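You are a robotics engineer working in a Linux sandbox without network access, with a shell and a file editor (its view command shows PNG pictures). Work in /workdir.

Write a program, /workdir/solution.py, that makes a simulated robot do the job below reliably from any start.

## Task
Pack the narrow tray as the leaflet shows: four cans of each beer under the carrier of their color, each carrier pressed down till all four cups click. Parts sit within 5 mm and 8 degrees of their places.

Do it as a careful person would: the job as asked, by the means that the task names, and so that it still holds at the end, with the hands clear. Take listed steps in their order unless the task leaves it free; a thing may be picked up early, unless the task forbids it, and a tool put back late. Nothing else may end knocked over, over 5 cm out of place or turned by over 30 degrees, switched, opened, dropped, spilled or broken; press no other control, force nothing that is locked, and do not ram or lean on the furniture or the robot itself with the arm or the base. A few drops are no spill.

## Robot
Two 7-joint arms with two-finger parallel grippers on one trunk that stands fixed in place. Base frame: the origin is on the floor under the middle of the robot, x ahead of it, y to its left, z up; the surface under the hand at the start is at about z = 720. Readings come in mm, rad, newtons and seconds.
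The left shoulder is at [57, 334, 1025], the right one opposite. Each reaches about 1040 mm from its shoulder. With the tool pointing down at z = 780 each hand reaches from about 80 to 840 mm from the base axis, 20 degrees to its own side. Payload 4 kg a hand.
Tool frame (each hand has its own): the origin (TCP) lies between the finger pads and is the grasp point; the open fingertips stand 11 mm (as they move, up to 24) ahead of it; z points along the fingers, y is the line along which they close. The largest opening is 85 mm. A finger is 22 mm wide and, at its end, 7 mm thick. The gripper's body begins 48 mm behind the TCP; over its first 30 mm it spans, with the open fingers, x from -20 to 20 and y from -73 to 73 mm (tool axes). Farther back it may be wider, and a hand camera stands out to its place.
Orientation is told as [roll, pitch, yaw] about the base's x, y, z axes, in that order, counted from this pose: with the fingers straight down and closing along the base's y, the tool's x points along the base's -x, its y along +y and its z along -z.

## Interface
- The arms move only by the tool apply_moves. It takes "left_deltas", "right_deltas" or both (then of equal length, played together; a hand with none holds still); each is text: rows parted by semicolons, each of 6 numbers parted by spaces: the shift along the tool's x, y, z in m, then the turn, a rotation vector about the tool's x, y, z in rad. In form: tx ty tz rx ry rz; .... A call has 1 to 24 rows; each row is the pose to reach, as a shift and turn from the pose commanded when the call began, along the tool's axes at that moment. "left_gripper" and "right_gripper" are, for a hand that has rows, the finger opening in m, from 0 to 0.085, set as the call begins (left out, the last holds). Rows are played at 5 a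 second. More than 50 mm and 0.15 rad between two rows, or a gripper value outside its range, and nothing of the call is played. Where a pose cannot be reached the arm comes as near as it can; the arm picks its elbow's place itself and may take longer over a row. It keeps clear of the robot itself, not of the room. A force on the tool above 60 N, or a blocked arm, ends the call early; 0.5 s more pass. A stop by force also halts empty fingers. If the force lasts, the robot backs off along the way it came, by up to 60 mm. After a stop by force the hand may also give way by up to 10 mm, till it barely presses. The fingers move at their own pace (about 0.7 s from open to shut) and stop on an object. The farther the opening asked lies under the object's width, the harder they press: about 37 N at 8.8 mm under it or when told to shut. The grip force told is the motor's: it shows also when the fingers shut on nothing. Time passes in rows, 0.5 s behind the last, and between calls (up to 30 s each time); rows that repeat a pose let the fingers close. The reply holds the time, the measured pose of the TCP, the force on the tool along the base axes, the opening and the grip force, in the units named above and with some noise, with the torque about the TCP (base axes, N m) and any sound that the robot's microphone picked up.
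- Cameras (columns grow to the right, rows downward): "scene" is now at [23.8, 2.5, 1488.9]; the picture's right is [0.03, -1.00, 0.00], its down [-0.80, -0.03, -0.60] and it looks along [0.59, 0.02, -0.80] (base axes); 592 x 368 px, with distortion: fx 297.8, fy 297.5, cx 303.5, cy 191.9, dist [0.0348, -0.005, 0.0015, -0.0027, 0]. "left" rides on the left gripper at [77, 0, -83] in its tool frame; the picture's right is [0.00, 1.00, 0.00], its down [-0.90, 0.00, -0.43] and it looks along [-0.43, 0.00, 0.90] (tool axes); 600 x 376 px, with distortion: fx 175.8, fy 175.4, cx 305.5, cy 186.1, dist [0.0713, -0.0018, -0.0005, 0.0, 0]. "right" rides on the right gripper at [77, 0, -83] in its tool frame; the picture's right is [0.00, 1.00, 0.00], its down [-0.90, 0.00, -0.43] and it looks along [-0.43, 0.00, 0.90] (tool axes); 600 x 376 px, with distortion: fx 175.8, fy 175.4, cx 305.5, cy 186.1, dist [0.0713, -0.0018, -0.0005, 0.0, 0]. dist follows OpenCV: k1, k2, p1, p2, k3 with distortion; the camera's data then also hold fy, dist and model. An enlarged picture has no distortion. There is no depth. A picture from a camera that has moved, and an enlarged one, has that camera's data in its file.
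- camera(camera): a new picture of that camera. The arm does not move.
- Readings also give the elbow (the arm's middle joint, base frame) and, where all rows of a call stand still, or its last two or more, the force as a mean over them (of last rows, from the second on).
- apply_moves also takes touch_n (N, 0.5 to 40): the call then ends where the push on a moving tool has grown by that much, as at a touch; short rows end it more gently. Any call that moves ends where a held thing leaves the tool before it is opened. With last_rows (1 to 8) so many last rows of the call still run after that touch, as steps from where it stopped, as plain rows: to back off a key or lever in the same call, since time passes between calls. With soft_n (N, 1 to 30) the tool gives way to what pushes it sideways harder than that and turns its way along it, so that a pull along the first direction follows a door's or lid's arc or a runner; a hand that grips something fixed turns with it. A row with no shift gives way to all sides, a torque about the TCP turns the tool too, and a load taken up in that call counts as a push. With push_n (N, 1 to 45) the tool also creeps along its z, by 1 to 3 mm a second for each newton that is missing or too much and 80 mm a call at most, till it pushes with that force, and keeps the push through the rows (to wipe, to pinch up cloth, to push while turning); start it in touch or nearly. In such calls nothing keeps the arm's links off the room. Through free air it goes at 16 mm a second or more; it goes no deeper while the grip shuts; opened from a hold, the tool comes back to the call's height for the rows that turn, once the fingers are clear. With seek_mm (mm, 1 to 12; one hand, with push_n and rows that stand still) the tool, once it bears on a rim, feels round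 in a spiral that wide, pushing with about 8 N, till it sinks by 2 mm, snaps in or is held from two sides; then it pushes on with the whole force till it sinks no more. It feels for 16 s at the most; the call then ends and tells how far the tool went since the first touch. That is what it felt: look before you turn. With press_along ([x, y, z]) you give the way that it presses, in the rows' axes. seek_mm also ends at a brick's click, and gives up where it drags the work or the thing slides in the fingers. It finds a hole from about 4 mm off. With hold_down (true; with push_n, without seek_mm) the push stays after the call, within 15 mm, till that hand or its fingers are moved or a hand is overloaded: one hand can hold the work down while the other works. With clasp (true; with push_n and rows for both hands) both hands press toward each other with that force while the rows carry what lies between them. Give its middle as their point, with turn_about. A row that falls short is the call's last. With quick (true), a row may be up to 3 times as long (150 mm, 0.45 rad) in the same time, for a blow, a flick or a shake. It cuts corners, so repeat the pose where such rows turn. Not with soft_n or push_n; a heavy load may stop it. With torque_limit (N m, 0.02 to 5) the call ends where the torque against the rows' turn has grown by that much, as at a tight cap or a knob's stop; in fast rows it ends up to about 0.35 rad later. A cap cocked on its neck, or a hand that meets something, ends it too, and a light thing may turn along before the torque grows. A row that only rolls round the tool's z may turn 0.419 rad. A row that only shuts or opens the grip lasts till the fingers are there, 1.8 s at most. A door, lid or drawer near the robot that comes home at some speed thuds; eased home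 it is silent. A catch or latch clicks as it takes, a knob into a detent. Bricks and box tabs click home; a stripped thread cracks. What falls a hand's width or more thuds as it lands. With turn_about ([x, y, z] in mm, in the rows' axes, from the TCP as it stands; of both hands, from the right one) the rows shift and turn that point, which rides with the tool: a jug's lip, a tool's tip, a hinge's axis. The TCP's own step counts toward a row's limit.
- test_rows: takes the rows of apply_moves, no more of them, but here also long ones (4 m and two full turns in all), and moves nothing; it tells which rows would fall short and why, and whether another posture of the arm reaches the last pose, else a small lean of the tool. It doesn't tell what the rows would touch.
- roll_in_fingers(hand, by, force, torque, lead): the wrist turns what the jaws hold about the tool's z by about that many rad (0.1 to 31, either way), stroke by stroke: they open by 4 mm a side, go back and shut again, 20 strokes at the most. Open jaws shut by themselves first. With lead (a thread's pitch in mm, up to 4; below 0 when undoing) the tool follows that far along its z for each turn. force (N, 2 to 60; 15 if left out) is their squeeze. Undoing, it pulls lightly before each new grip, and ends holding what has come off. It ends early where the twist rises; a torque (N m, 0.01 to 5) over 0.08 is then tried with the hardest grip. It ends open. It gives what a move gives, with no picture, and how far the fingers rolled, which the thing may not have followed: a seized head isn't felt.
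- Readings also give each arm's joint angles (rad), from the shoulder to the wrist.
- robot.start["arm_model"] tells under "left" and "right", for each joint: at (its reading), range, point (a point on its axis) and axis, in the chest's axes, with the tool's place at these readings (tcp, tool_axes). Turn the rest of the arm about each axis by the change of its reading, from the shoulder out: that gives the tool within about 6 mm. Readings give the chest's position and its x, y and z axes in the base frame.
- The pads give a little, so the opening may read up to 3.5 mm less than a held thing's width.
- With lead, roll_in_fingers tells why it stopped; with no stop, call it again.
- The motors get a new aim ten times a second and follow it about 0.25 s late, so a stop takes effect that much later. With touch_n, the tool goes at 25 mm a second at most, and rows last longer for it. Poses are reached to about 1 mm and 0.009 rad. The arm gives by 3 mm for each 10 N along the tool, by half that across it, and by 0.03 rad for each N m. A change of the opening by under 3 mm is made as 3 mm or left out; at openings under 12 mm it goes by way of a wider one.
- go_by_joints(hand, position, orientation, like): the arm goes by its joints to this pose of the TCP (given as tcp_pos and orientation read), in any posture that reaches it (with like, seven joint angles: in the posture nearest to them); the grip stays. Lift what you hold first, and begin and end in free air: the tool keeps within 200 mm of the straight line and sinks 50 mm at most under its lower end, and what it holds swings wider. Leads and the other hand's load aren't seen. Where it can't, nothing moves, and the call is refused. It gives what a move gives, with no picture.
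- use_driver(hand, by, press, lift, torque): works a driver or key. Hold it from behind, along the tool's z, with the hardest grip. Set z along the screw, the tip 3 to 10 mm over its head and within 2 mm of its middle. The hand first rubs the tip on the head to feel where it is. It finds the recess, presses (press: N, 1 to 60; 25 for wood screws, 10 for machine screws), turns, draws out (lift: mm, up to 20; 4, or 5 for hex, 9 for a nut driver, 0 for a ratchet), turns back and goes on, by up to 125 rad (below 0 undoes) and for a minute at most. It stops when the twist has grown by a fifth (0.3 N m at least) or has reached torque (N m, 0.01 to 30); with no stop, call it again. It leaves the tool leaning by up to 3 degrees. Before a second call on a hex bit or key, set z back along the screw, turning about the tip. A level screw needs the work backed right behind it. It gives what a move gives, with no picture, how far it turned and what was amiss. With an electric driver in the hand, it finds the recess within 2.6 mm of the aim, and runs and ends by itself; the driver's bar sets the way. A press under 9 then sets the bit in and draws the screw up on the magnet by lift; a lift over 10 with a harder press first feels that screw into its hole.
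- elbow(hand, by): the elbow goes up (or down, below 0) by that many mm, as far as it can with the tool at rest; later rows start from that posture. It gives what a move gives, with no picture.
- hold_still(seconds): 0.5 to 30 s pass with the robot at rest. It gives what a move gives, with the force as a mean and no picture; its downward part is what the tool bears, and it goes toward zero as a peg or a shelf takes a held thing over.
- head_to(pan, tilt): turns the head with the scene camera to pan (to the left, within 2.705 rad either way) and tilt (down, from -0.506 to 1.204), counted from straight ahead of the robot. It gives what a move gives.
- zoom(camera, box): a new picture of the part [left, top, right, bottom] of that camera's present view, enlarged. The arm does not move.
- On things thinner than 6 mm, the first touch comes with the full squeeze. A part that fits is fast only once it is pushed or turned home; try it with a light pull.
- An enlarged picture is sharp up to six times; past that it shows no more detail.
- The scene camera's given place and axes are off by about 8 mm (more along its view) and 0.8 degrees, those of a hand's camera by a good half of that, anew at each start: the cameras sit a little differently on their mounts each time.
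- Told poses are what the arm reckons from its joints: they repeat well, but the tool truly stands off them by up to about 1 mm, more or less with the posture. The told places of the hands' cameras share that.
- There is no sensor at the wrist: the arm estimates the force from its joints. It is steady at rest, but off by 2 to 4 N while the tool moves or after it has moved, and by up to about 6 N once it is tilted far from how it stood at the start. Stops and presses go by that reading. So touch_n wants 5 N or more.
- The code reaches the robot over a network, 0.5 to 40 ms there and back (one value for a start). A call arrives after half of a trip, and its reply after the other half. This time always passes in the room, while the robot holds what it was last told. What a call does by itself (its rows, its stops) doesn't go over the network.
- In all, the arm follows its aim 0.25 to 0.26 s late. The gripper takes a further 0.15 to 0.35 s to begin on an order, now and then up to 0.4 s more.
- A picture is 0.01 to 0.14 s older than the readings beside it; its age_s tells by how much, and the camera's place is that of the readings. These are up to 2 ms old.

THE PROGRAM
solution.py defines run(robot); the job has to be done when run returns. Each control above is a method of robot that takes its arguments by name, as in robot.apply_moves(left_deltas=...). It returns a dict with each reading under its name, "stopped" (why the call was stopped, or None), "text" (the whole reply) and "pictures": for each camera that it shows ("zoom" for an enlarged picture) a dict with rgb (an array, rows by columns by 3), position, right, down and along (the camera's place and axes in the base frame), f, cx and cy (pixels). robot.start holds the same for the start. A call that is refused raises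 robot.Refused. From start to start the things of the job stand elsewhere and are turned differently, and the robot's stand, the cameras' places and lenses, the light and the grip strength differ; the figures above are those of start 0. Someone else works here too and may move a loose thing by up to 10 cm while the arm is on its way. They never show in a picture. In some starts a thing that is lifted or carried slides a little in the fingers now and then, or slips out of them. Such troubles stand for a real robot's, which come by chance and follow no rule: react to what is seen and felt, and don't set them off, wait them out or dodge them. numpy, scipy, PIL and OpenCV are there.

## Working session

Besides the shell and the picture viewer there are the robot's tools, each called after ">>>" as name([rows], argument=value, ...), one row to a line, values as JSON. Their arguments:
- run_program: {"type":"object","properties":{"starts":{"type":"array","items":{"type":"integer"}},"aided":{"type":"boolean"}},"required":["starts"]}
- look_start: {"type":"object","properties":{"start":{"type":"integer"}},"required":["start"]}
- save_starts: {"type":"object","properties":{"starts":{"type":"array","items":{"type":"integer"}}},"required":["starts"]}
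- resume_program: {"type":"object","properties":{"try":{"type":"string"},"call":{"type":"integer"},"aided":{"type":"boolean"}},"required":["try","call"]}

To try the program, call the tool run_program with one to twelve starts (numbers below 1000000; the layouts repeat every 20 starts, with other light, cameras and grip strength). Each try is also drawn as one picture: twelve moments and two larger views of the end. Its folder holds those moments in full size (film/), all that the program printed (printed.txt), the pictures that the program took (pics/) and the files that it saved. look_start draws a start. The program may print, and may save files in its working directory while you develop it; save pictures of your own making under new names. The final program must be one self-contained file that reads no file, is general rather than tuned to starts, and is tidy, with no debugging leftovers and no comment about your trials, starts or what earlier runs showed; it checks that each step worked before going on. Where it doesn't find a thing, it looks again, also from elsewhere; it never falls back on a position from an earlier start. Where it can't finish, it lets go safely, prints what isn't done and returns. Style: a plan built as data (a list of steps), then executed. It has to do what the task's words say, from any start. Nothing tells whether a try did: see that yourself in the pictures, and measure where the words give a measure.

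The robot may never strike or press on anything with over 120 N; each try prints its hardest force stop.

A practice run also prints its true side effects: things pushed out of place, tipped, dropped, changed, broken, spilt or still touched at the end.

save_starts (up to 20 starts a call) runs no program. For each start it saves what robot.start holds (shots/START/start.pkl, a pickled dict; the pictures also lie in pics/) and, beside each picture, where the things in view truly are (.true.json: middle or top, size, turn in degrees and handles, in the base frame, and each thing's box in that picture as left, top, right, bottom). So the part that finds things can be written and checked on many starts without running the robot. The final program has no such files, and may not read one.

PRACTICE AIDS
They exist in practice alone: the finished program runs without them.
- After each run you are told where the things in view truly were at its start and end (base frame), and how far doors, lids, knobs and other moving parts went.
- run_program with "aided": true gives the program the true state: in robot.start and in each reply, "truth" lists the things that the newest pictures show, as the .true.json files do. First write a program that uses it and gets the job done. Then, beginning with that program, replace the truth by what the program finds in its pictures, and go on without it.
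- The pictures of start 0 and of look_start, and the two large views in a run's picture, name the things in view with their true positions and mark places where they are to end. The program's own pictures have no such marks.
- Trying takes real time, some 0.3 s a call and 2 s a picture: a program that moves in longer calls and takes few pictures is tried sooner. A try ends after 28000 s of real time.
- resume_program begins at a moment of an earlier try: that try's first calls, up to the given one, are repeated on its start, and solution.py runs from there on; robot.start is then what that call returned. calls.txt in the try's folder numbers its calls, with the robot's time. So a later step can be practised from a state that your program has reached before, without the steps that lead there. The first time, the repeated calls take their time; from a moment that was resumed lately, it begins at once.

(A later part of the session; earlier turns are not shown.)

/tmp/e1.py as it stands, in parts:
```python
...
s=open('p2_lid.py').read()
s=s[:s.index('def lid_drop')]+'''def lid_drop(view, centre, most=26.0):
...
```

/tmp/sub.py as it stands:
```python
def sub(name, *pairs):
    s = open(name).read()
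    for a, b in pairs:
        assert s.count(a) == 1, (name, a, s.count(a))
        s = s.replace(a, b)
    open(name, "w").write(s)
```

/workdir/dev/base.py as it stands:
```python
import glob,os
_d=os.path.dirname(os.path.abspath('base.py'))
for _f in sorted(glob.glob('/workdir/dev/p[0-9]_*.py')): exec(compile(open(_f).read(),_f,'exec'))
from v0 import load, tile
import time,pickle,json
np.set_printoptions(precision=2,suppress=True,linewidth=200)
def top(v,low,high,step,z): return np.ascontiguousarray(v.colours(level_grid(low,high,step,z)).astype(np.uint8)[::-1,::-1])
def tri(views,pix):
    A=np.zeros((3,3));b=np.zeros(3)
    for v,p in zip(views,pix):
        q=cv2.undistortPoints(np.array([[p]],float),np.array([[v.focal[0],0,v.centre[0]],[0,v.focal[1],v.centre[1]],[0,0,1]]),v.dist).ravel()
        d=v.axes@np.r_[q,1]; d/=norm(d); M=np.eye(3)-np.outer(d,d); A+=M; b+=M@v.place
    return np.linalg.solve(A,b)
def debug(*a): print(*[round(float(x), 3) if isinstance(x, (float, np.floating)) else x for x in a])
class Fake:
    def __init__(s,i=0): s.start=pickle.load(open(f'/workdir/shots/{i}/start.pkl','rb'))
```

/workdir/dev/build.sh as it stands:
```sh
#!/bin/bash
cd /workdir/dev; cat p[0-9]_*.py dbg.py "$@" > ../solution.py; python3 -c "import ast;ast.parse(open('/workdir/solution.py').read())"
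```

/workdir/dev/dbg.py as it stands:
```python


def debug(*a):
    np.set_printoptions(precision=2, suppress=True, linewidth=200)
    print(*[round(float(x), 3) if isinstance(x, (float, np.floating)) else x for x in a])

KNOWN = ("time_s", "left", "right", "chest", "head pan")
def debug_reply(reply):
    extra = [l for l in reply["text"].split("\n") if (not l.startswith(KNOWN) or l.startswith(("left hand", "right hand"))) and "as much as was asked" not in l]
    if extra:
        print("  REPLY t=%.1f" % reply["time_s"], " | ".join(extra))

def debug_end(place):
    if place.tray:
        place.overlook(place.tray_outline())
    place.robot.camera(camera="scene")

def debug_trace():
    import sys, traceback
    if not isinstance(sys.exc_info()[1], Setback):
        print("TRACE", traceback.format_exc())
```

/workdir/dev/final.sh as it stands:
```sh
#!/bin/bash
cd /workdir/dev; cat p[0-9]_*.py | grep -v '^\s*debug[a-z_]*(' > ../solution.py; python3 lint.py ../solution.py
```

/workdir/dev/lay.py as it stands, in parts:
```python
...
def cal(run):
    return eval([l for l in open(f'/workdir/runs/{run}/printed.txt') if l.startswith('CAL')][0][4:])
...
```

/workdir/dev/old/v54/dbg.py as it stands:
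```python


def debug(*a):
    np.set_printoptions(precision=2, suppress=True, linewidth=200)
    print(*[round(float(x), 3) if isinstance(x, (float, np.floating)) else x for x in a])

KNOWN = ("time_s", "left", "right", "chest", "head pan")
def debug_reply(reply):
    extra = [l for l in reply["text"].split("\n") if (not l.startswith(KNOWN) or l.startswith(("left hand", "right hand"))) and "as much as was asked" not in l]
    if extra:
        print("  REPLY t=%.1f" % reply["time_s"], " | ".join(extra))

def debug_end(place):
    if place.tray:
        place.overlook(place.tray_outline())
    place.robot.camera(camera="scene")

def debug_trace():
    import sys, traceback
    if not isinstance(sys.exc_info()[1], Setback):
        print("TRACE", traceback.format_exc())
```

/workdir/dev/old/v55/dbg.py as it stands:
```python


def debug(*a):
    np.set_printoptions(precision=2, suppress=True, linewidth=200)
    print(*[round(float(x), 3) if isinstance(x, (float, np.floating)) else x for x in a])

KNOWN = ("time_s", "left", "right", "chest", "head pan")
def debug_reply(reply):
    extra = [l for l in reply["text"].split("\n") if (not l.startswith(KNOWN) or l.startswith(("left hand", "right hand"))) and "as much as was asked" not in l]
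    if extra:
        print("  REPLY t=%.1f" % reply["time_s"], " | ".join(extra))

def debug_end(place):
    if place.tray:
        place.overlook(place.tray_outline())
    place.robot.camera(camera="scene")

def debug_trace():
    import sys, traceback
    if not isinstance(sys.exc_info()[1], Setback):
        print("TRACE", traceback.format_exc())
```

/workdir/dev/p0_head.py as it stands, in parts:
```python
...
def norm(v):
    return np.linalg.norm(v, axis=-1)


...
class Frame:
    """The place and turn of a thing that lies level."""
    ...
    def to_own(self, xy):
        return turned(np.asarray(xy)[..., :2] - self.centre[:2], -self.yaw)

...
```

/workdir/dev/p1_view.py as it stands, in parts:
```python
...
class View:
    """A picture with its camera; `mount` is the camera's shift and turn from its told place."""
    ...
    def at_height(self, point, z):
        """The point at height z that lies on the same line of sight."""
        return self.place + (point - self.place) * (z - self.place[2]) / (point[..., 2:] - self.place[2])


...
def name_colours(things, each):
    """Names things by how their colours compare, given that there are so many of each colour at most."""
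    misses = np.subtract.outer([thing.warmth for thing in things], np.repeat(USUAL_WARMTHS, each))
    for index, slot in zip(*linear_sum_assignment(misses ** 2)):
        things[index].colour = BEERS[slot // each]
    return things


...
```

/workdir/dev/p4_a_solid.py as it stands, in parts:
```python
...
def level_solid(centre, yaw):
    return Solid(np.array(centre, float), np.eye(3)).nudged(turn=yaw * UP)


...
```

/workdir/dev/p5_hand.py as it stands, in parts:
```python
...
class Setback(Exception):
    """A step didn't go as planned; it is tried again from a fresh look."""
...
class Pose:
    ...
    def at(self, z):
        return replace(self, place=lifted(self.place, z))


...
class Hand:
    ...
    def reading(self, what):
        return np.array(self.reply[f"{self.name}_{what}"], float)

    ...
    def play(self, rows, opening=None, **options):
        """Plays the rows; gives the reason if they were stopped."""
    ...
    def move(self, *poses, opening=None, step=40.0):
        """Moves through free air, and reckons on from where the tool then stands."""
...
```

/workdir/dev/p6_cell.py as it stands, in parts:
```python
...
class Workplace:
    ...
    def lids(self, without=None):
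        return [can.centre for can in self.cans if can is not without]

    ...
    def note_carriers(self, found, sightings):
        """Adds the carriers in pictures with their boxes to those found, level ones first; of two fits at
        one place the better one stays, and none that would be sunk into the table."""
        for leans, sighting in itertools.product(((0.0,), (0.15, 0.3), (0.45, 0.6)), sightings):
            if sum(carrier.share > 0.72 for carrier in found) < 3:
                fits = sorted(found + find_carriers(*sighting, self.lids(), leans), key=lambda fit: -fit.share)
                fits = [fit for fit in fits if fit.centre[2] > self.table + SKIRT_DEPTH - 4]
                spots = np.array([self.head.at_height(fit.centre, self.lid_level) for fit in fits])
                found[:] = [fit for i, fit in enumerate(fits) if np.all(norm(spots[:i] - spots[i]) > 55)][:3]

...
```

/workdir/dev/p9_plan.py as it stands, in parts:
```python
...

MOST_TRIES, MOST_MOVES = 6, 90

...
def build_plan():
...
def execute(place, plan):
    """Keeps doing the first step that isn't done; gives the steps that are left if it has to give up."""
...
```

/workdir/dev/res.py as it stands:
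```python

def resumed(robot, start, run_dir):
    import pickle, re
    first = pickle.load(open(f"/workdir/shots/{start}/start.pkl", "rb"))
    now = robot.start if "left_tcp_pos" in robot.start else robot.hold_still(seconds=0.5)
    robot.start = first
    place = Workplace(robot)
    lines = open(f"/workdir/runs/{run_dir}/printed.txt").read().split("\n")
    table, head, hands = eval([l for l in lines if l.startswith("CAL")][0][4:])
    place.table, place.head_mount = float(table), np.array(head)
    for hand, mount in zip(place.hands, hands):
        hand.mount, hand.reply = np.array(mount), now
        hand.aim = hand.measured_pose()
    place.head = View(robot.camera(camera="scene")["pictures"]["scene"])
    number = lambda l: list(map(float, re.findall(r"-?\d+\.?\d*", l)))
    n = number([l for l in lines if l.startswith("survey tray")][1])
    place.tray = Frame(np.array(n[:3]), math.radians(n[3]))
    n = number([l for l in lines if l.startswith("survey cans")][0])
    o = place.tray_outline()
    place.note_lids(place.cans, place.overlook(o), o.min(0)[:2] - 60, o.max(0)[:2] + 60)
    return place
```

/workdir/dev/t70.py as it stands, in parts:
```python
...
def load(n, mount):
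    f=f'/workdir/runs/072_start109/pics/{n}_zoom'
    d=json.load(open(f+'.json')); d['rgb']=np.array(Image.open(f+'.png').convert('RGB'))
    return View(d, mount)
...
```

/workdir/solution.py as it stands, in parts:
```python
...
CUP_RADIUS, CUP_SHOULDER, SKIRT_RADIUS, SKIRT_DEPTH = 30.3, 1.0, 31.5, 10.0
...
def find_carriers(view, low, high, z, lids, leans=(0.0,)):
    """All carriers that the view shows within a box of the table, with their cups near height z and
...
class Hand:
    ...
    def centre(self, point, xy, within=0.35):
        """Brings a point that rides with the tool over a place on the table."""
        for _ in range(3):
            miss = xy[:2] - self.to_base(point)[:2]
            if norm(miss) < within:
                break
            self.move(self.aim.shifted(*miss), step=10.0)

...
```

```bash
cd /workdir/dev; cp ../solution.py old/v55/solution_final.py; cat > /tmp/ed.py <<'E'
exec(open('/tmp/sub.py').read())
sub('p6_cell.py',
('''        """Adds the carriers in pictures with their boxes to those found, level ones first; of two fits at
        one place the better one stays, and none that would be sunk into the table."""''','''        """Adds the carriers in pictures with their boxes to those found. Of two fits at one place the better
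        one stays, a level one if they are nearly as good, and none that would be sunk into the table."""'''),
('''                fits = sorted(found + find_carriers(*sighting, self.lids(), leans), key=lambda fit: -fit.share)
                fits = [fit for fit in fits if fit.centre[2] > self.table + SKIRT_DEPTH - 4]
''','''                fits = [fit for fit in found + find_carriers(*sighting, self.lids(), leans)
                        if fit.centre[2] > self.table + SKIRT_DEPTH - 4]
                fits.sort(key=lambda fit: min(fit.lean, 0.07) - fit.share)
'''))
sub('p9_plan.py', ('MOST_TRIES, MOST_MOVES = 6, 90', 'MOST_TRIES, MOST_MOVES = 10, 120'))
E
python3 /tmp/ed.py; ./final.sh; cat lint.py; sed -n 1,82p ../solution.py; ls ../runs | sed -n '/^0[45]/p' | tr '\n' ' '; grep -l "survey carriers.*lean \(1[0-9]\|[2-5][0-9]\|[7-9]\)\." ../runs/*/printed.txt
```

```text
2104 lines; debug mentions 0
import ast,sys,re,builtins
src=open(sys.argv[1]).read(); tree=ast.parse(src); lines=src.split('\n')
print(len(lines),'lines; debug mentions',len(re.findall('debug',src)))
for i,l in enumerate(lines,1):
    if len(l)>120: print('long',i,len(l))
    if l!=l.rstrip(): print('trailing',i)
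words=re.findall(r'[A-Za-z_]\w*',re.sub(r'"""[\s\S]*?"""|#.*','',src))
from collections import Counter; c=Counter(words)
for n in ast.walk(tree):
    if isinstance(n,(ast.FunctionDef,ast.ClassDef)) and c[n.name]<2 and n.name not in('run','__init__'): print('unused def',n.name)
    if isinstance(n,ast.FunctionDef):
        st={x.id for x in ast.walk(n) if isinstance(x,ast.Name) and isinstance(x.ctx,ast.Store)}|{a.arg for a in n.args.args}
        ld={x.id for x in ast.walk(n) if isinstance(x,ast.Name) and isinstance(x.ctx,ast.Load)}
        for v in st-ld-{'_','self'}: print('unused',v,'in',n.name)
top=set()
for n in tree.body:
    if isinstance(n,ast.Assign):
        for x in ast.walk(n):
            if isinstance(x,ast.Name) and isinstance(x.ctx,ast.Store):
                top.add(x.id)
                if c[x.id]<2: print('unused const',x.id)
    elif isinstance(n,(ast.Import,ast.ImportFrom)):
        for a in n.names:
            nm=a.asname or a.name; top.add(nm)
            if c[nm]<2: print('unused import',nm)
    elif isinstance(n,(ast.FunctionDef,ast.ClassDef)): top.add(n.name)
for n in tree.body:
    if isinstance(n,(ast.FunctionDef,ast.ClassDef)):
        loc={x.id for x in ast.walk(n) if isinstance(x,ast.Name) and isinstance(x.ctx,ast.Store)}|{x.arg for x in ast.walk(n) if isinstance(x,ast.arg)}|{x.name for x in ast.walk(n) if isinstance(x,(ast.FunctionDef,ast.ExceptHandler))}
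        for x in ast.walk(n):
            if isinstance(x,ast.Name) and x.id not in loc|top|set(dir(builtins)): print('undefined',x.id,n.name)
attrs=Counter(x.attr for x in ast.walk(tree) if isinstance(x,ast.Attribute) and isinstance(x.ctx,ast.Load))
for x in ast.walk(tree):
    if isinstance(x,ast.Attribute) and isinstance(x.ctx,ast.Store) and not attrs[x.attr]: print('attr never read',x.attr)
    if isinstance(x,ast.AnnAssign) and not attrs[x.target.id]: print('field never read',x.target.id)
for m in re.finditer(r'\n\n\n\n+',src): print('blank lines at',src[:m.start()].count('\n'))
"""Pack a mixed case: twelve cans into the tray as the leaflet shows, then a carrier on each four.

Lengths are in mm and angles in rad, in the robot's base frame unless told otherwise.
"""
import functools
import itertools
import math
from dataclasses import dataclass, replace
from typing import Callable

import cv2
import numpy as np
from scipy import ndimage, sparse
from scipy.optimize import least_squares, linear_sum_assignment
from scipy.sparse.csgraph import dijkstra
from scipy.spatial.transform import Rotation

BEERS = ("blue", "white", "orange")        # from the coldest colour to the warmest
USUAL_WARMTHS = (-0.6, 0.1, 0.8)
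CAN_RADIUS, CAN_HEIGHT = 33.0, 156.5
LIP_RADIUS, RIM_RADIUS, PANEL_RADIUS, PANEL_DEPTH = 27.3, 25.65, 23.15, 4.1
TRAY_INSIDE = np.array([68.5, 202.4])      # half sizes, across and along
TRAY_WALLS = np.array([3.0, 5.5])
TRAY_HEIGHT, TRAY_FLOOR, PITCH = 59.2, 3.0, 67.0
CUP_RADIUS, CUP_SHOULDER, SKIRT_RADIUS, SKIRT_DEPTH = 30.3, 1.0, 31.5, 10.0
DISC_RADIUS, RING_BORE, RING_RADIUS, RING_HEIGHT = 24.0, 13.4, 17.8, 12.1
CUP_OVER_LID, CLICK_TRAVEL = 4.6, 1.4      # a cup's top over its can's lid, and how far it sinks
RACK_SIZE, RACK_CUP_HEIGHT = np.array([66.0, 242.0]), 31.0
CORNERS = np.array([[1, 1], [-1, 1], [-1, -1], [1, -1]]) * PITCH / 2
UP = np.array([0.0, 0.0, 1.0])


def unit(angle):
    return np.stack([np.cos(angle), np.sin(angle)], -1)


def lifted(xy, z):
    xy = np.asarray(xy, float)
    return np.concatenate([xy[..., :2], np.broadcast_to(z, xy.shape[:-1])[..., None]], -1)


def norm(v):
    return np.linalg.norm(v, axis=-1)


def turned(xy, angle):
    c, s = math.cos(angle), math.sin(angle)
    return np.asarray(xy, float) @ np.array([[c, s], [-s, c]])


def bearing(v):
    return math.atan2(v[1], v[0])


def wrapped(angle, period=2 * math.pi):
    return (angle + period / 2) % period - period / 2


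@dataclass
class Frame:
    """The place and turn of a thing that lies level."""
    centre: np.ndarray
    yaw: float

    def to_base(self, xy):
        return self.centre[:2] + turned(xy, self.yaw)

    def to_own(self, xy):
        return turned(np.asarray(xy)[..., :2] - self.centre[:2], -self.yaw)

    def outside(self, xy, half_sizes):
        """How far points lie outside a box of these half sizes; below zero if they are inside."""
        return (np.abs(self.to_own(xy)) - half_sizes).max(-1)


def fitted_frame(owns, points, z):
    """The frame in which the points lie most nearly at the places `owns`."""
    owns, points = np.asarray(owns), np.asarray(points)[:, :2]
    products = (owns - owns.mean(0)).T @ (points - points.mean(0))
    yaw = math.atan2(products[0, 1] - products[1, 0], np.trace(products))
    return Frame(lifted(points.mean(0) - turned(owns.mean(0), yaw), z), yaw)

040_start64 041_start64 042_start60 043_start60 044_start60 045_start64 046_start80 046_start81 046_start82 046_start83 046_start84 046_start85 046_start86 046_start87 047_start62 048_start62 049_start10 049_start11 049_start12 049_start13 049_start8 049_start9 050_start14 050_start15 050_start16 050_start17 050_start18 050_start19 051_start10 051_start19 053_start19 054_start19 055_start19 056_start30 056_start37 056_start39 056_start59 057_start28 057_start29 057_start31 057_start32 057_start33 057_start34 057_start35 057_start36 057_start38 057_start79 059_start34 
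```

```bash
cd /workdir/dev; grep -l "note_carriers\|leans" t*.py; grep -H "^ sighted" ../runs/*/printed.txt | awk '{ if ($(NF-1)+0 > 4) print }' | cut -c1-160 | head; grep -h "carriers" ../runs/0[23]*/printed.txt | grep -E "lean ([5-9]|[1-5][0-9])\." | head -5 | cut -c1-220; sed -n 1,30p $(grep -l "note_carriers\|leans" t[0-6]*.py | tail -1)
```

```text
t29.py
t47.py
t70.py
survey carriers b[ 305.9 -104.5  749.5] yaw 0.3 lean 0.8 0.82 w[303.8 224.5 752.7] yaw 0.1 lean 0.4 0.89 o[319.6  62.9 717. ] yaw 1.6 lean 5.9 0.69
exec(open('base.py').read()); exec(open('lay.py').read())
def offline(start,calrun,cans,tray,leaflet,rack):
    p=Workplace(Fake(start)); p.table=cal(calrun)[0]
    p.tray=Frame(lifted(np.array(tray[:2]),p.table+TRAY_HEIGHT),math.radians(tray[2]))
    p.leaflet=level_solid([*leaflet[:2],p.table+3],math.radians(leaflet[2])); p.rack=Frame(np.array([*rack,p.table+31]),0.0)
    p.cans=[Lid(np.array([*c[1:],p.lid_level]),1.0,1.0,c[0]) for c in cans]
    l=[l for l in open(f'/workdir/runs/{calrun}/printed.txt') if l.startswith('survey cans')][0]
    import re
    n=list(map(float,re.findall(r"-?\d+\.?\d*",l))); p.stands=list(lifted(np.reshape(n[1:],(-1,2)),p.lid_level))
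    return p
if __name__=='__main__':
    p=offline(60,'031_start60',[('o',527,281),('b',397,303),('b',572,429),('w',630,305),('o',735,371),('w',388,436),('o',679,-285),('b',421,-383),('w',560,-272),('w',682,-406),('b',557,17)],(580.8,8,3.03),(702,26.7,2.44),(407,7))
    can=resting_can(np.array([517.3,-326.2,p.table]),bearing([0.89,-0.46]),0)
    print(len(plan_raisings(p,can)), way_to_roll(p,can), p.bounds())
    way,leans=bearing(can.axes[:,2]),np.linspace(can.lean,0,10)
    for slide in (75,50,25,0):
        arc=raising_arc(can,leans,slide); print(slide,arc[0],arc[-1],free_gap(p,lifted(arc[-1:],p.table+20)))
        for hand,facing,opening in itertools.product(p.hands,(1,-1),(WIDE_OPEN,)):
            yaw,outline=hand.own_yaw(way+math.pi*(facing<0)),gripper_outline(opening)
            for swing,last in itertools.product(np.radians([90,60,32]),np.radians([55,32])):
                poses=[Pose(point,yaw,facing*(last-min(lean,swing))) for point,lean in zip(arc,leans)]
                sl=min(map(hand.slack,poses))
                if sl>-30: print('  ',hand.name,facing,np.degrees([swing,last]),round(sl),np.array([free_gap(p,q.place+outline@q.axes.T) for q in poses]).round())
    body=lifted(can.to_base(np.outer([-45,0,45],UP)),p.lid_level); nearest=min(p.cans,key=lambda o: norm(o.centre-body[-1]))
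    t=time.time(); plans=plan_aside(p,nearest,around(body,50).reshape(-1,3),list(body)); print(time.time()-t)
    for q in plans[:4]: print(q.hand.name,q.can.centre,q.target,q.cost,q.rise)
    nearest.centre=plans[0].target
    print([(round(c,2),h.name,o,np.degrees(ps[0].angles),np.degrees(ps[-1].angles)) for c,h,o,ps in plan_raisings(p,can)[:4]])
```

```bash
cd /workdir/dev; cat t29.py | cut -c1-260; cat lay.py | cut -c1-200; grep -lE "lean (1[0-9]|[2-4][0-9])\.[0-9]" ../runs/*/printed.txt
```

```text
exec(open('base.py').read()); exec(open('lay.py').read())
C=cal('021_start4')
def hv(f,m,w):
    v=View(load('/workdir/runs/'+f),np.array(m)); v.gripper=(v.told_place+[77,0,-83],TOOL_DOWN,gripper_boxes(w)); return v
cases=[(hv('022_start4/pics/501_zoom.png',C[2][0],52),(404.5,-90,751.1)),(hv('022_start4/pics/503_zoom.png',C[2][0],52),(404.5,-90,751.1)),(hv('022_start4/pics/506_zoom.png',C[2][0],35.6),(404.5,-90,751.1)),(hv('022_start4/pics/512_zoom.png',C[2][0],35.6),(580
def show(c): return c and (c.colour,c.centre,round(math.degrees(c.yaw),2),np.degrees(c.axes[:2,2]),round(c.share,2))
for DISC_RADIUS in (23.5,23.8,24.1):
    print(DISC_RADIUS)
    for v,c in cases:
        t=time.time(); print('  ',show(fit_carrier(v,level_carrier(c,0.0),(),6.0)),round(time.time()-t,2))
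mid=np.array([580.,-89.]); z=C[0]+CAN_HEIGHT+3+4.6
for f,zz,lo,hi in (('025_start4/pics/563',z,mid-(130,260),mid+(130,260)),('026_start4/pics/564',z,mid-(130,260),mid+(130,260)),('026_start4/pics/497',751.1,mid - (350, 400), mid + (-20, 400))):
    v=View(load(f'/workdir/runs/{f}_zoom.png'),np.array(C[1]))
    for leans in ((0,),(0.17,0.34)):
        t=time.time(); print([show(c) for c in find_carriers(v,lo,hi,zz,[],leans)],time.time()-t)
RUNS={0:'019_start20',1:'020_start1',2:'019_start22',3:'020_start3',4:'019_start24',5:'020_start5',6:'020_start6',7:'020_start7'}
def layout(i):
    t=open(f'/workdir/runs/{RUNS[i]}/printed.txt').read().split('\n')
    L=eval([l for l in t if l.startswith('LAYOUT')][0][7:]); C=eval([l for l in t if l.startswith('CAL')][0][4:])
    v=View(load(sorted(glob.glob(f'/workdir/runs/{RUNS[i]}/pics/*_scene.png'))[-1]),np.array(C[1]))
    return L,C,v
def cal(run):
    return eval([l for l in open(f'/workdir/runs/{run}/printed.txt') if l.startswith('CAL')][0][4:])
def head_views(run):
    C=cal(run)
    for f in sorted(glob.glob(f'/workdir/runs/{run}/pics/*_zoom.png')):
        if json.load(open(f.replace('.png','.json')))['position'][2]>1400: yield f,View(load(f),np.array(C[1]))
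```

```bash
cd /workdir/dev; ls -d ../runs/02[2-9]* ../runs/03[0-2]* | tr '\n' ' '; cat > t71.py <<'E'
exec(open('base.py').read()); exec(open('lay.py').read())
C=cal('021_start4'); mid=np.array([580.,-89.])
show=lambda cs:[(c.centre.round(),round(math.degrees(c.lean)),round(float(c.share),2)) for c in cs]
for run in sorted(glob.glob('/workdir/runs/02[3-9]_start4')):
    fs=[f for f in sorted(glob.glob(run+'/pics/*_zoom.png')) if json.load(open(f.replace('.png','.json')))['position'][2]>1400 and int(f.split('/')[-1][:3])>490]
    for f in fs[:8]:
        v=View(load(f),np.array(C[1])); fits=[]
        for leans in ((0.0,),(0.15,0.3),(0.45,0.6)):
            for lo,hi,z in ((mid-(350,400),mid+(-20,400),751),(mid-(180,310),mid+(180,310),884)):
                fits+=find_carriers(v,lo,hi,z,[],leans)
        def pick(fits,key):
            fits=sorted(fits,key=key); spots=np.array([v.at_height(c.centre,877) for c in fits])
            return sorted([c for i,c in enumerate(fits) if np.all(norm(spots[:i]-spots[i])>55)][:3],key=lambda c:c.centre[1])
        old=pick(fits,lambda c:-c.share); new=pick([c for c in fits if c.centre[2]>C[0]+6],lambda c:min(c.lean,0.07)-c.share)
        if any(c.lean>0.07 for c in old+new): print(f[14:],'\n  old',show(old),'\n  new',show(new))
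E
timeout 560 python3 t71.py
```

```text
../runs/022_start4 ../runs/023_start4 ../runs/024_start4 ../runs/025_start4 ../runs/026_start4 ../runs/027_start4 ../runs/028_start4 ../runs/029_start40 ../runs/029_start41 ../runs/029_start42 ../runs/029_start43 ../runs/029_start44 ../runs/029_start45 ../runs/029_start46 ../runs/029_start47 ../runs/030_start4 ../runs/031_start60 ../runs/031_start61 ../runs/031_start62 ../runs/031_start63 ../runs/031_start64 ../runs/031_start65 ../runs/031_start66 ../runs/031_start67 
```

```bash
cd /workdir/dev; cat sab.py | cut -c1-200; grep -l "carrier" e*.py; grep -H "^survey carriers" ../runs/*/printed.txt | grep -E "lean ([4-9]|[1-9][0-9])\." | cut -c1-230 | head; grep -c . ../runs/02[3-8]_start4/printed.txt
```

```text
DROPS = {}
_pick = pick_carrier
def pick_carrier(place, group):
    hand, way = _pick(place, group)
    if DROPS.get(group):
        share = DROPS[group].pop(0)
        rows = hand.rows(way, 40.0, 0.13) + [way[-1]] * 2
        k = min(max(1, int(share * len(rows))), len(rows) - 1)
        hand.play(rows[:k])
        print("SABOTAGE group", group, "row", k, "of", len(rows), hand.reading("tcp_pos"))
        hand.play(rows[k:k + 3], 50.0)
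        hand.play([hand.aim] * 3)
        print("  at", hand.reading("tcp_pos"))
        hand.load = None
        raise Setback("let go on purpose")
    return hand, way
e10.py
e24.py
e8.py
e9.py
../runs/031_start67/printed.txt:survey carriers b[ 305.9 -104.5  749.5] yaw 0.3 lean 0.8 0.82 w[303.8 224.5 752.7] yaw 0.1 lean 0.4 0.89 o[319.6  62.9 717. ] yaw 1.6 lean 5.9 0.69
../runs/048_start62/printed.txt:survey carriers w[454.6 126.6 748.2] yaw 0.0 lean 0.3 0.80 o[455.  -44.4 747.4] yaw -0.3 lean 0.5 0.95 b[ 453.8 -205.4  750.5] yaw 0.2 lean 4.5 0.75
../runs/068_start101/printed.txt:survey carriers w 0.09 [306.3 175.4 748.8] yaw 0.1 lean 0.1 0.89 b -0.71 [ 307.9 -154.7  746. ] yaw 0.4 lean 1.1 0.79 o 1.33 [323.4  10.3 707.4] yaw -0.0 lean 6.2 0.73
../runs/023_start4/printed.txt:42
../runs/024_start4/printed.txt:23
../runs/025_start4/printed.txt:67
../runs/026_start4/printed.txt:65
../runs/027_start4/printed.txt:89
../runs/028_start4/printed.txt:99
```

```bash
cd /workdir/dev; cat > e25.py <<'E'

DROPS = {0: [-48.0], 1: [-85.0], 2: [-20.0]}
_pick = pick_carrier
def pick_carrier(place, group):
    hand, way = _pick(place, group)
    if DROPS.get(group):
        x = DROPS[group].pop(0)
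        rows = hand.rows([hand.aim.at(way[0].place[2])] * 2 + way, 48.0, 0.13)
        fine = hand.rows([hand.aim.at(way[0].place[2])] + way, 4.0, 0.13)
        stop = next(r for r in fine if place.tray.to_own(r.place)[0] > x)
        hand.move(rows[0].at(way[0].place[2]), stop)
        print("SABOTAGE group", group, hand.reading("tcp_pos"))
        hand.play([hand.aim] * 6, 54.0)
        hand.load = None
        raise Setback("let go on purpose")
    return hand, way

def run(robot):
    place = resumed(robot, 101, "068_start101")
    place.calibrated = True
    place.beers = ["orange", "blue", "white"]
    place.leaflet = level_solid([662.2, 22.31, 722.54], math.radians(-3.526))
    place.rack = Frame(np.array([305.0, 10.0, 751.0]), 0.0)
    place.tray = Frame(np.array([494.12, 33.74, 778.74]), math.radians(-8.797))
    place.cans = name_colours(place.cans, 4)
    print([s.what for s in execute(place, build_plan())])
E
./build.sh res.py e25.py
```

```text
(no output)
```

>>> resume_program(try="068_start101", call=437)

```text
start 101: the program ran to its end; ended at 1375 s after 525 calls; force stops 0; side effects: case top pale is still touched; picture: runs/073_start101/film.png
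truly, at the start (base frame, mm): 
truly, at the end (base frame, mm): narrow can tray middle [495.0, 31.0, 750.0], turned 81.0 degrees; orange can carrier middle [518.0, 163.0, 883.0], turned -98.0 degrees; blue can carrier middle [233.0, -78.0, 747.0], turned -130.0 degrees; white can carrier middle [497.0, 30.0, 884.0], turned -99.0 degrees; amber ale can middle [489.0, 201.0, 802.0], turned -17.0 degrees; amber ale can middle [555.0, 192.0, 802.0], turned -101.0 degrees; amber ale can middle [480.0, 135.0, 802.0], turned 13.0 degrees; amber ale can middle [546.0, 126.0, 802.0], turned 35.0 degrees; pale ale can middle [469.0, 69.0, 802.0], turned 64.0 degrees; pale ale can middle [535.0, 57.0, 802.0], turned 1.0 degrees; pale ale can middle [525.0, -8.0, 802.0], turned -166.0 degrees; pale ale can middle [459.0, 3.0, 802.0], turned 40.0 degrees; wheat beer can middle [446.0, -62.0, 802.0], turned -173.0 degrees; wheat beer can middle [513.0, -73.0, 802.0], turned -167.0 degrees; wheat beer can middle [501.0, -139.0, 802.0], turned -125.0 degrees; wheat beer can middle [436.0, -129.0, 802.0], turned 146.0 degrees
ey tray [495.94  32.84 778.74] -8.569 0.575
survey tray [496.03  32.82 778.74] -8.607 0.571
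survey tray [468.72  36.06 778.74] -9.183 0.246
survey tray [268.32  -6.74 778.74] 0.219 0.115
survey tray [703.27  43.11 778.74] -3.621 0.239
Setback while trying to look the table over: the tray isn't seen
survey tray [495.86  32.86 778.74] -8.53 0.559
survey tray [495.9   32.86 778.74] -8.552 0.559
survey tray [468.85  35.96 778.74] -9.076 0.269
survey tray [721.09 130.52 778.74] -3.584 0.099
survey tray [702.86  42.7  778.74] -3.623 0.257
Setback while trying to look the table over: the tray isn't seen
survey tray [495.77  32.87 778.74] -8.492 0.567
survey tray [495.83  32.86 778.74] -8.518 0.559
survey tray [469.27  36.14 778.74] -8.885 0.308
survey tray [268.29  -7.97 778.74] 0.368 0.147
survey tray [702.3   42.42 778.74] -3.898 0.186
Setback while trying to look the table over: the tray isn't seen
survey tray [495.96  32.83 778.74] -8.575 0.571
survey tray [495.97  32.84 778.74] -8.583 0.579
survey tray [469.1   36.16 778.74] -8.94 0.3
survey tray [268.42  -6.86 778.74] 0.244 0.135
survey tray [702.44  43.27 778.74] -3.947 0.229
Setback while trying to look the table over: the tray isn't seen
survey tray [495.95  32.85 778.74] -8.573 0.571
survey tray [495.94  32.84 778.74] -8.568 0.563
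survey tray [469.19  36.06 778.74] -8.931 0.292
survey tray [455.24 234.46 778.74] -1.162 0.067
survey tray [703.28  43.54 778.74] -3.684 0.225
Setback while trying to look the table over: the tray isn't seen
survey tray [495.94  32.84 778.74] -8.568 0.571
survey tray [495.9   32.85 778.74] -8.552 0.563
survey tray [468.01  30.99 778.74] -9.16 0.271
survey tray [268.33  -7.82 778.74] 0.322 0.129
survey tray [702.7   43.42 778.74] -3.839 0.214
Setback while trying to look the table over: the tray isn't seen
['look the table over', 'read the leaflet', 'have all twelve cans standing', 'stand two cans of their beer in column 1 of the tray', 'stand two cans of their beer in column 2 of the tray', 'stand two cans of their beer in column 3 of the tray', 'stand two cans of their beer in column 4 of the tray', 'stand two cans of their beer in column 5 of the tray', 'stand two cans of their beer in column 6 of the tray', 'lay its carrier on the left four cans', 'press the left carrier till four cups click', 'lay its carrier on the middle four cans', 'press the middle carrier till four cups click', 'lay its carrier on the right four cans', 'press the right carrier till four cups click']
```

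```bash
cd /workdir; d=$(ls -d runs/*start101 | tail -1); echo $d; grep -v "^survey full\|cup \|snap" $d/printed.txt | cut -c1-230
```

```text
runs/073_start101
survey carriers w 0.08 [305.9 175.2 750.1] yaw 0.1 lean 0.1 0.88 b -0.71 [ 308.  -154.5  746.2] yaw 0.2 lean 0.8 0.83 o 1.30 [309.3  10.8 742.3] yaw 0.3 lean 1.0 0.71
lay left orange [309.26  10.78 742.31] [515.5  166.07 883.64] [ 0.   -8.4   0.66] t 520.5
 sighted [-4.32 -0.85  8.11] -0.169 0.293 0.875
SABOTAGE group 0 [440.2  -8.5 943.6]
Setback while trying to lay its carrier on the left four cans: let go on purpose
survey carriers o 1.07 [440.5  -7.8 889.4] yaw -6.0 lean 0.4 0.92 w 0.09 [305.9 175.2 750.1] yaw 0.1 lean 0.0 0.88 b -0.70 [ 308.  -154.6  746. ] yaw 0.2 lean 0.9 0.80
lay left orange [440.49  -7.79 889.41] [515.51 166.07 883.64] [ 0.   -2.08  0.23] t 542.5
 sighted [-1.14 -0.57  2.01] -0.08 0.227 0.847
 held [ 0.11  0.17 -1.3 ] -0.378 [0.13 0.34] 0.739
 laid True [-0.87 -0.48 -0.01] [0. 0.]
survey carriers w 0.08 [305.9 175.1 750.1] yaw 0.1 lean 0.1 0.89 o 0.74 [515.5 166.3 882.5] yaw -8.2 lean 0.1 0.86 b -0.70 [ 307.8 -154.4  746.7] yaw 0.3 lean 0.9 0.82
press left orange [0. 0.] t 572.4
survey carriers w 0.08 [306.  175.2 750. ] yaw 0.1 lean 0.1 0.88 o 0.74 [517.3 165.1 881.1] yaw -7.7 lean 0.1 0.82 b -0.71 [ 307.8 -154.5  746.5] yaw 0.3 lean 0.9 0.83
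lay left blue [ 307.84 -154.49  746.52] [495.03  33.22 883.64] [ 0.   -9.68  0.63] t 610.2
 sighted [-3.05 -0.4   3.56] -0.125 0.175 0.869
SABOTAGE group 1 [ 383.8 -129.2  942.9]
Setback while trying to lay its carrier on the middle four cans: let go on purpose
survey carriers o 0.73 [519.8 166.  878. ] yaw -7.7 lean 0.5 0.94 w 0.08 [306.3 175.3 749. ] yaw 0.2 lean 0.2 0.88 b -0.77 [225.1 -95.7 756.4] yaw 45.3 lean 38.0 0.59
Setback while trying to lay its carrier on the middle four cans: the carrier is out of reach
survey carriers o 0.74 [519.8 165.9 878.2] yaw -7.7 lean 0.3 0.95 b 0.08 [306.2 175.2 749.1] yaw 0.2 lean 0.3 0.90 w 0.24 [461.8 -93.7 876.8] yaw -16.3 lean 16.0 0.65
lay left blue [306.22 175.24 749.12] [495.03  33.22 883.64] [ 0.   -9.58 -0.07] t 646.5
 sighted [-1.47 -0.17  1.07] -0.061 0.08 0.853
 held [-0.11 -0.12 -0.65] 0.019 [-0.54 -0.32] 0.737
 laid True [-0.8  -0.44 -0.59] [0. 0.]
survey carriers b 0.03 [493.7  33.5 883.8] yaw -9.3 lean 0.2 0.96 w 0.73 [519.6 165.9 878.5] yaw -7.7 lean 0.3 0.92 o 0.86 [504.3  98.8 886.4] yaw -10.1 lean 4.8 0.59
press left blue [0. 0.] t 707.0
short [ 0.    0.6  -4.24] 4.281 [-0.    0.01 -0.01] [-1.34  0.36 -1.23  1.5   0.34  1.5   3.06]
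survey carriers b 0.03 [496.2  30.2 883.2] yaw -9.1 lean 0.2 0.96 w 1.12 [519.4 167.9 877. ] yaw -8.0 lean 1.1 0.97 o 1.20 [504.2  99.8 884.9] yaw -7.8 lean 7.9 0.59
Setback while trying to press the middle carrier till four cups click: only 0 cups of the blue carrier have clicked
survey tray [495.82  32.84 778.74] -8.536 0.548
survey tray [ 374.77 -171.1   778.74] -43.188 0.135
survey tray [468.53  36.09 778.74] -9.251 0.3
survey tray [704.35  72.67 778.74] -3.979 0.045
survey tray [702.91  43.7  778.74] -3.745 0.225
Setback while trying to look the table over: the tray isn't seen
survey tray [495.88  32.84 778.74] -8.568 0.567
survey tray [ 424.53 -231.29  778.74] 3.948 0.133
survey tray [468.69  36.08 778.74] -9.224 0.238
survey tray [448.77  59.68 778.74] -2.795 0.18
survey tray [700.83  20.49 778.74] -3.882 0.187
Setback while trying to look the table over: the tray isn't seen
survey tray [495.83  32.84 778.74] -8.545 0.563
survey tray [ 423.15 -231.14  778.74] 3.492 0.116
survey tray [468.47  31.46 778.74] -8.919 0.39
survey tray [268.    -8.57 778.74] 0.361 0.176
survey tray [702.4   43.94 778.74] -3.826 0.229
Setback while trying to look the table over: the tray isn't seen
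survey tray [495.06  32.98 778.74] -8.219 0.534
  packed 0.2[-0.9 -0.2] 0.1[ 0.1 -1.1] 0.1[-1.  -0.3] 0.2[-2.3 -1.7]
survey cans 4 
 fallen guess [  30.8    -1.96 1474.72] [206.   -96.   785.96] [-0.41  0.71  0.56] 0.698
  fallen fit None
  fallen fit (array([209.51, -78.65, 802.23]), array([-0.17,  0.5 ,  0.85]), np.float64(0.2753623188405797))
  fallen fit (array([ 240.47, -107.85,  792.31]), array([-0.08,  0.61,  0.79]), np.float64(0.43902439024390244))
  fallen fit (array([219.48, -82.35, 802.74]), array([-0.12,  0.6 , -0.79]), np.float64(0.43209876543209874))
 fallen guess [  30.8    -1.96 1474.72] [502.   168.   752.54] [0.17 0.98 0.  ] 0.507
  fallen fit (array([481.05, 167.66, 811.32]), array([-0.1 , -0.99,  0.06]), np.float64(0.2987551867219917))
short [-0.32 -0.47 -3.52] 3.564 [ 0.   -0.   -0.01] [ 0.24  0.6  -1.18  1.6   0.77  1.18  2.23]
  fallen fit (array([464.69, 114.66, 802.01]), array([-0.31,  0.45,  0.84]), np.float64(0.4444444444444444))
  fallen fit (array([489.51, 173.74, 768.67]), array([-0.28, -0.91,  0.3 ]), np.float64(0.4730290456431535))
  fallen fit (array([470.54, 134.45, 796.18]), array([-0.28, -0.91,  0.3 ]), np.float64(0.4834710743801653))
 fallen guess [  30.8    -1.96 1474.72] [486.    56.   752.54] [0.17 0.98 0.  ] 0.469
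  fallen fit (array([482.09,  54.11, 790.93]), array([0.14, 0.79, 0.59]), np.float64(0.30275229357798167))
  fallen fit (array([468.8 ,  55.64, 803.86]), array([0.05, 0.61, 0.79]), np.float64(0.29017857142857145))
 fallen guess [ 493.87  363.42 1153.99] [230.   -84.   752.54] [-0.34  0.94  0.  ] 0.623
  fallen fit (array([ 215.44, -113.1 ,  798.66]), array([ 0.14, -0.51,  0.85]), np.float64(0.3080357142857143))
  fallen fit (array([210.55, -72.28, 797.89]), array([-0.05,  0.62,  0.78]), np.float64(0.271889400921659))
short [-1.09 -0.65  3.47] 3.695 [-0.01  0.   -0.01] [ 0.76  1.02 -1.07  0.95  0.59  1.91  2.53]
  fallen fit (array([256.89, -93.4 , 817.09]), array([ 0.2 , -0.54, -0.82]), np.float64(0.4223300970873786))
  fallen fit (array([223.49, -72.9 , 822.76]), array([ 0.22, -0.46,  0.86]), np.float64(0.41847826086956524))
 fallen guess [ 493.87  363.42 1153.99] [530.   184.   752.54] [-0.98  0.17  0.  ] 0.106
  fallen fit (array([515.78, 199.95, 804.65]), array([ 0.96, -0.17,  0.2 ]), np.float64(0.3270440251572327))
  fallen fit (array([478.2 , 169.15, 791.04]), array([-0.34, -0.76,  0.55]), np.float64(0.5021459227467812))
  fallen fit (array([484.11, 115.37, 757.82]), array([ 0.07, -1.  ,  0.  ]), np.float64(0.39855072463768115))
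  fallen fit (array([512.82, 180.29, 771.29]), array([ 0.94, -0.15,  0.3 ]), np.float64(0.43508771929824563))
 fallen guess [ 491.75 -295.64 1154.9 ] [ 230.   -100.    752.54] [0.34 0.94 0.  ] 0.535
  fallen fit (array([ 242.12, -100.6 ,  798.66]), array([-0.03,  0.54,  0.84]), np.float64(0.30666666666666664))
  fallen fit (array([ 241.22, -106.1 ,  808.34]), array([-0.  , -0.54, -0.84]), np.float64(0.24302788844621515))
short [ 1.1   1.09 -3.63] 3.948 [0. 0. 0.] [ 0.37  0.86 -1.04  1.34  0.28  1.39  1.71]
  fallen fit (array([ 213.56, -108.46,  780.74]), array([-0.,  1., -0.]), np.float64(0.3319672131147541))
  fallen fit (array([228.87, -99.71, 804.5 ]), array([0.17, 0.5 , 0.85]), np.float64(0.40372670807453415))
Setback while trying to have all twelve cans standing: a can is missing
survey tray [496.01  32.82 778.74] -8.602 0.571
survey tray [495.82  32.86 778.74] -8.517 0.552
survey tray [469.16  36.22 778.74] -8.917 0.338
survey tray [456.   234.11 778.74] -1.485 0.055
survey tray [701.49  32.75 778.74] -3.926 0.125
Setback while trying to look the table over: the tray isn't seen
survey tray [495.08  32.99 778.74] -8.205 0.538
  packed 0.2[-0.9 -0.2] 0.1[ 0.1 -1.1] 0.2[-1.  -0.3] 0.2[-2.3 -1.7]
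survey cans 4 
 fallen guess [  30.8    -1.96 1474.72] [206.   -92.   785.96] [-0.41  0.71  0.56] 0.708
  fallen fit (array([ 217.77, -100.5 ,  793.96]), array([-0.14,  0.56,  0.82]), np.float64(0.3893805309734513))
  fallen fit (array([ 217.75, -100.69,  794.28]), array([-0.14,  0.56,  0.82]), np.float64(0.37333333333333335))
  fallen fit (array([223.17, -74.01, 797.45]), array([ 0.16, -0.53,  0.84]), np.float64(0.4154929577464789))
  fallen fit (array([221.8 , -78.31, 806.67]), array([-0.07,  0.55, -0.83]), np.float64(0.437125748502994))
  fallen fit (array([220.2 , -72.42, 804.6 ]), array([ 0.1 , -0.55,  0.83]), np.float64(0.46621621621621623))
  fallen fit (array([220.36, -70.62, 801.08]), array([-0.12,  0.57, -0.81]), np.float64(0.47619047619047616))
 fallen guess [  30.8    -1.96 1474.72] [502.   168.   752.54] [0.17 0.98 0.  ] 0.487
  fallen fit (array([483.01, 166.19, 820.26]), array([-0.07, -0.98,  0.2 ]), np.float64(0.3559322033898305))
  fallen fit (array([463.99, 112.74, 802.58]), array([-0.3 ,  0.5 ,  0.82]), np.float64(0.48360655737704916))
  fallen fit (array([488.26, 170.32, 770.01]), array([-0.  , -0.95, -0.32]), np.float64(0.4448979591836735))
  fallen fit (array([470.19, 132.43, 795.95]), array([-0.29, -0.9 ,  0.32]), np.float64(0.46473029045643155))
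 fallen guess [  30.8    -1.96 1474.72] [486.    52.   752.54] [0.17 0.98 0.  ] 0.457
  fallen fit (array([472.44,  49.64, 817.68]), array([-0.21, -0.56,  0.8 ]), np.float64(0.28699551569506726))
  fallen fit None
 fallen guess [ 493.66  362.52 1152.37] [230.   -76.   752.54] [-0.34  0.94  0.  ] 0.602
  fallen fit (array([ 214.98, -105.7 ,  796.  ]), array([ 0.14, -0.56,  0.82]), np.float64(0.2775330396475771))
  fallen fit (array([220.53, -68.69, 793.1 ]), array([ 0.19, -0.6 ,  0.78]), np.float64(0.30357142857142855))
  fallen fit (array([ 214.13, -100.52,  778.79]), array([ 0.02, -0.99,  0.1 ]), np.float64(0.3631578947368421))
  fallen fit (array([225.68, -67.93, 820.3 ]), array([-0.24,  0.46, -0.85]), np.float64(0.4098360655737705))
 fallen guess [ 493.66  362.52 1152.37] [530.   184.   752.54] [-0.98  0.17  0.  ] 0.122
  fallen fit (array([518.4 , 198.99, 808.12]), array([ 0.98, -0.15,  0.11]), np.float64(0.36075949367088606))
  fallen fit (array([490.68, 191.46, 768.87]), array([0.06, 0.97, 0.24]), np.float64(0.38028169014084506))
  fallen fit (array([464.34,  93.69, 796.65]), array([-0.23,  0.55,  0.8 ]), np.float64(0.4444444444444444))
  fallen fit (array([506.19, 177.46, 781.31]), array([-0.94,  0.15, -0.29]), np.float64(0.36213991769547327))
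 fallen guess [ 491.83 -295.21 1156.08] [230.   -96.   752.54] [0.34 0.94 0.  ] 0.534
  fallen fit (array([ 220.05, -101.04,  796.15]), array([-0.07,  0.58,  0.81]), np.float64(0.36444444444444446))
  fallen fit (array([ 236.76, -103.1 ,  802.5 ]), array([0.04, 0.62, 0.78]), np.float64(0.3125))
  fallen fit (array([ 242.95, -101.72,  793.8 ]), array([0.01, 0.6 , 0.8 ]), np.float64(0.391025641025641))
  fallen fit (array([ 223.7 , -108.85,  827.36]), array([0.18, 0.48, 0.86]), np.float64(0.3806818181818182))
Setback while trying to have all twelve cans standing: a can is missing
survey tray [495.94  32.84 778.74] -8.569 0.575
survey tray [496.03  32.82 778.74] -8.607 0.571
survey tray [468.72  36.06 778.74] -9.183 0.246
survey tray [268.32  -6.74 778.74] 0.219 0.115
survey tray [703.27  43.11 778.74] -3.621 0.239
Setback while trying to look the table over: the tray isn't seen
survey tray [495.86  32.86 778.74] -8.53 0.559
survey tray [495.9   32.86 778.74] -8.552 0.559
survey tray [468.85  35.96 778.74] -9.076 0.269
survey tray [721.09 130.52 778.74] -3.584 0.099
survey tray [702.86  42.7  778.74] -3.623 0.257
Setback while trying to look the table over: the tray isn't seen
survey tray [495.77  32.87 778.74] -8.492 0.567
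survey tray [495.83  32.86 778.74] -8.518 0.559
survey tray [469.27  36.14 778.74] -8.885 0.308
survey tray [268.29  -7.97 778.74] 0.368 0.147
survey tray [702.3   42.42 778.74] -3.898 0.186
Setback while trying to look the table over: the tray isn't seen
survey tray [495.96  32.83 778.74] -8.575 0.571
survey tray [495.97  32.84 778.74] -8.583 0.579
survey tray [469.1   36.16 778.74] -8.94 0.3
survey tray [268.42  -6.86 778.74] 0.244 0.135
survey tray [702.44  43.27 778.74] -3.947 0.229
Setback while trying to look the table over: the tray isn't seen
survey tray [495.95  32.85 778.74] -8.573 0.571
survey tray [495.94  32.84 778.74] -8.568 0.563
survey tray [469.19  36.06 778.74] -8.931 0.292
survey tray [455.24 234.46 778.74] -1.162 0.067
survey tray [703.28  43.54 778.74] -3.684 0.225
Setback while trying to look the table over: the tray isn't seen
survey tray [495.94  32.84 778.74] -8.568 0.571
survey tray [495.9   32.85 778.74] -8.552 0.563
survey tray [468.01  30.99 778.74] -9.16 0.271
survey tray [268.33  -7.82 778.74] 0.322 0.129
survey tray [702.7   43.42 778.74] -3.839 0.214
Setback while trying to look the table over: the tray isn't seen
['look the table over', 'read the leaflet', 'have all twelve cans standing', 'stand two cans of their beer in column 1 of the tray', 'stand two cans of their beer in column 2 of the tray', 'stand two cans of their beer in column 3
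```

```bash
cd /workdir/dev; cp old/v55/solution_final.py ../solution.py; grep -n -A16 "^def name_colours" p*.py; grep -n -A5 "^def warmth" p*.py; python3 - <<'E'
import glob,json
for f in sorted(glob.glob('/workdir/runs/073_start101/pics/*_zoom.png'))[:44]:
    d=json.load(open(f.replace('.png','.json'))); print(f.split('/')[-1][:3], 'head' if d['position'][2]>1400 else [round(x) for x in d['position']], end='; ')
E
grep -h "^survey carriers" ../runs/05[5-7]_*/printed.txt ../runs/068_*/printed.txt | grep -o "[a-z] -\?[0-9.]* \[[^]]*\] yaw [-0-9.]* lean [0-9.]* [0-9.]*" | sed 's/[][]/ /g' | awk '{k=$1 ($5<800?" rack":" top"); if(!(k in lo)||$2<lo[k])lo[k]=$2; if(!(k in hi)||$2>hi[k])hi[k]=$2; if(!(k in s)||$10<s[k])s[k]=$10; n[k]++} END{for(k in lo) print "\n" k, n[k], "warmth", lo[k], hi[k], "least share", s[k]}' | sort
```

```text
p1_view.py:119:def name_colours(things, each):
p1_view.py-120-    """Names things by how their colours compare, given that there are so many of each colour at most."""
p1_view.py-121-    misses = np.subtract.outer([thing.warmth for thing in things], np.repeat(USUAL_WARMTHS, each))
p1_view.py-122-    for index, slot in zip(*linear_sum_assignment(misses ** 2)):
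p1_view.py-123-        things[index].colour = BEERS[slot // each]
p1_view.py-124-    return things
p1_view.py-125-
p1_view.py-126-
p1_view.py-127-def trial_grid(*axes):
p1_view.py-128-    """All combinations of the (reach, step) ranges, one row each."""
p1_view.py-129-    ranges = [np.arange(-int(reach / step), int(reach / step) + 1) * step for reach, step in axes]
p1_view.py-130-    return np.stack(np.meshgrid(*ranges), -1).reshape(-1, len(axes))
p1_view.py-131-
p1_view.py-132-
p1_view.py-133-@dataclass
p1_view.py-134-class Edges:
p1_view.py-135-    """Points on a model's level edges. Along `normals` it gets brighter (sign 1), darker (-1) or
p1_view.py:115:def warmth(rgb):
p1_view.py-116-    return np.log((rgb[..., 0] + 4) / (rgb[..., 2] + 4))
p1_view.py-117-
p1_view.py-118-
p1_view.py-119-def name_colours(things, each):
p1_view.py-120-    """Names things by how their colours compare, given that there are so many of each colour at most."""
100 head; 100 [539, -10, 1150]; 100 [539, -9, 1149]; 101 head; 101 head; 101 head; 101 head; 101 head; 101 [539, -10, 1149]; 102 [539, -9, 1149]; 485 head; 486 head; 487 head; 488 head; 491 [230, 9, 929]; 499 head; 500 head; 501 head; 505 [363, -9, 1076]; 510 [439, 169, 1024]; 520 head; 521 head; 522 head; 546 head; 547 head; 548 head; 551 [229, -157, 932]; 559 head; 560 head; 561 head; 574 head; 575 head; 579 [387, 32, 1150]; 584 [385, 34, 1148]; 587 head; 590 [229, 174, 936]; 596 [419, 46, 1024]; 606 head; 607 head; 610 [388, 32, 1149]; 613 head; 672 head; 673 head; 676 [388, 32, 1151]; 





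b rack 98 warmth -0.99 -0.56 least share 0.75
b top 96 warmth -0.90 -0.52 least share 0.74
o rack 49 warmth 0.97 1.38 least share 0.65
o top 145 warmth 0.47 1.02 least share 0.71
w rack 146 warmth -0.15 0.16 least share 0.81
w top 48 warmth -0.17 0.15 least share 0.73
```

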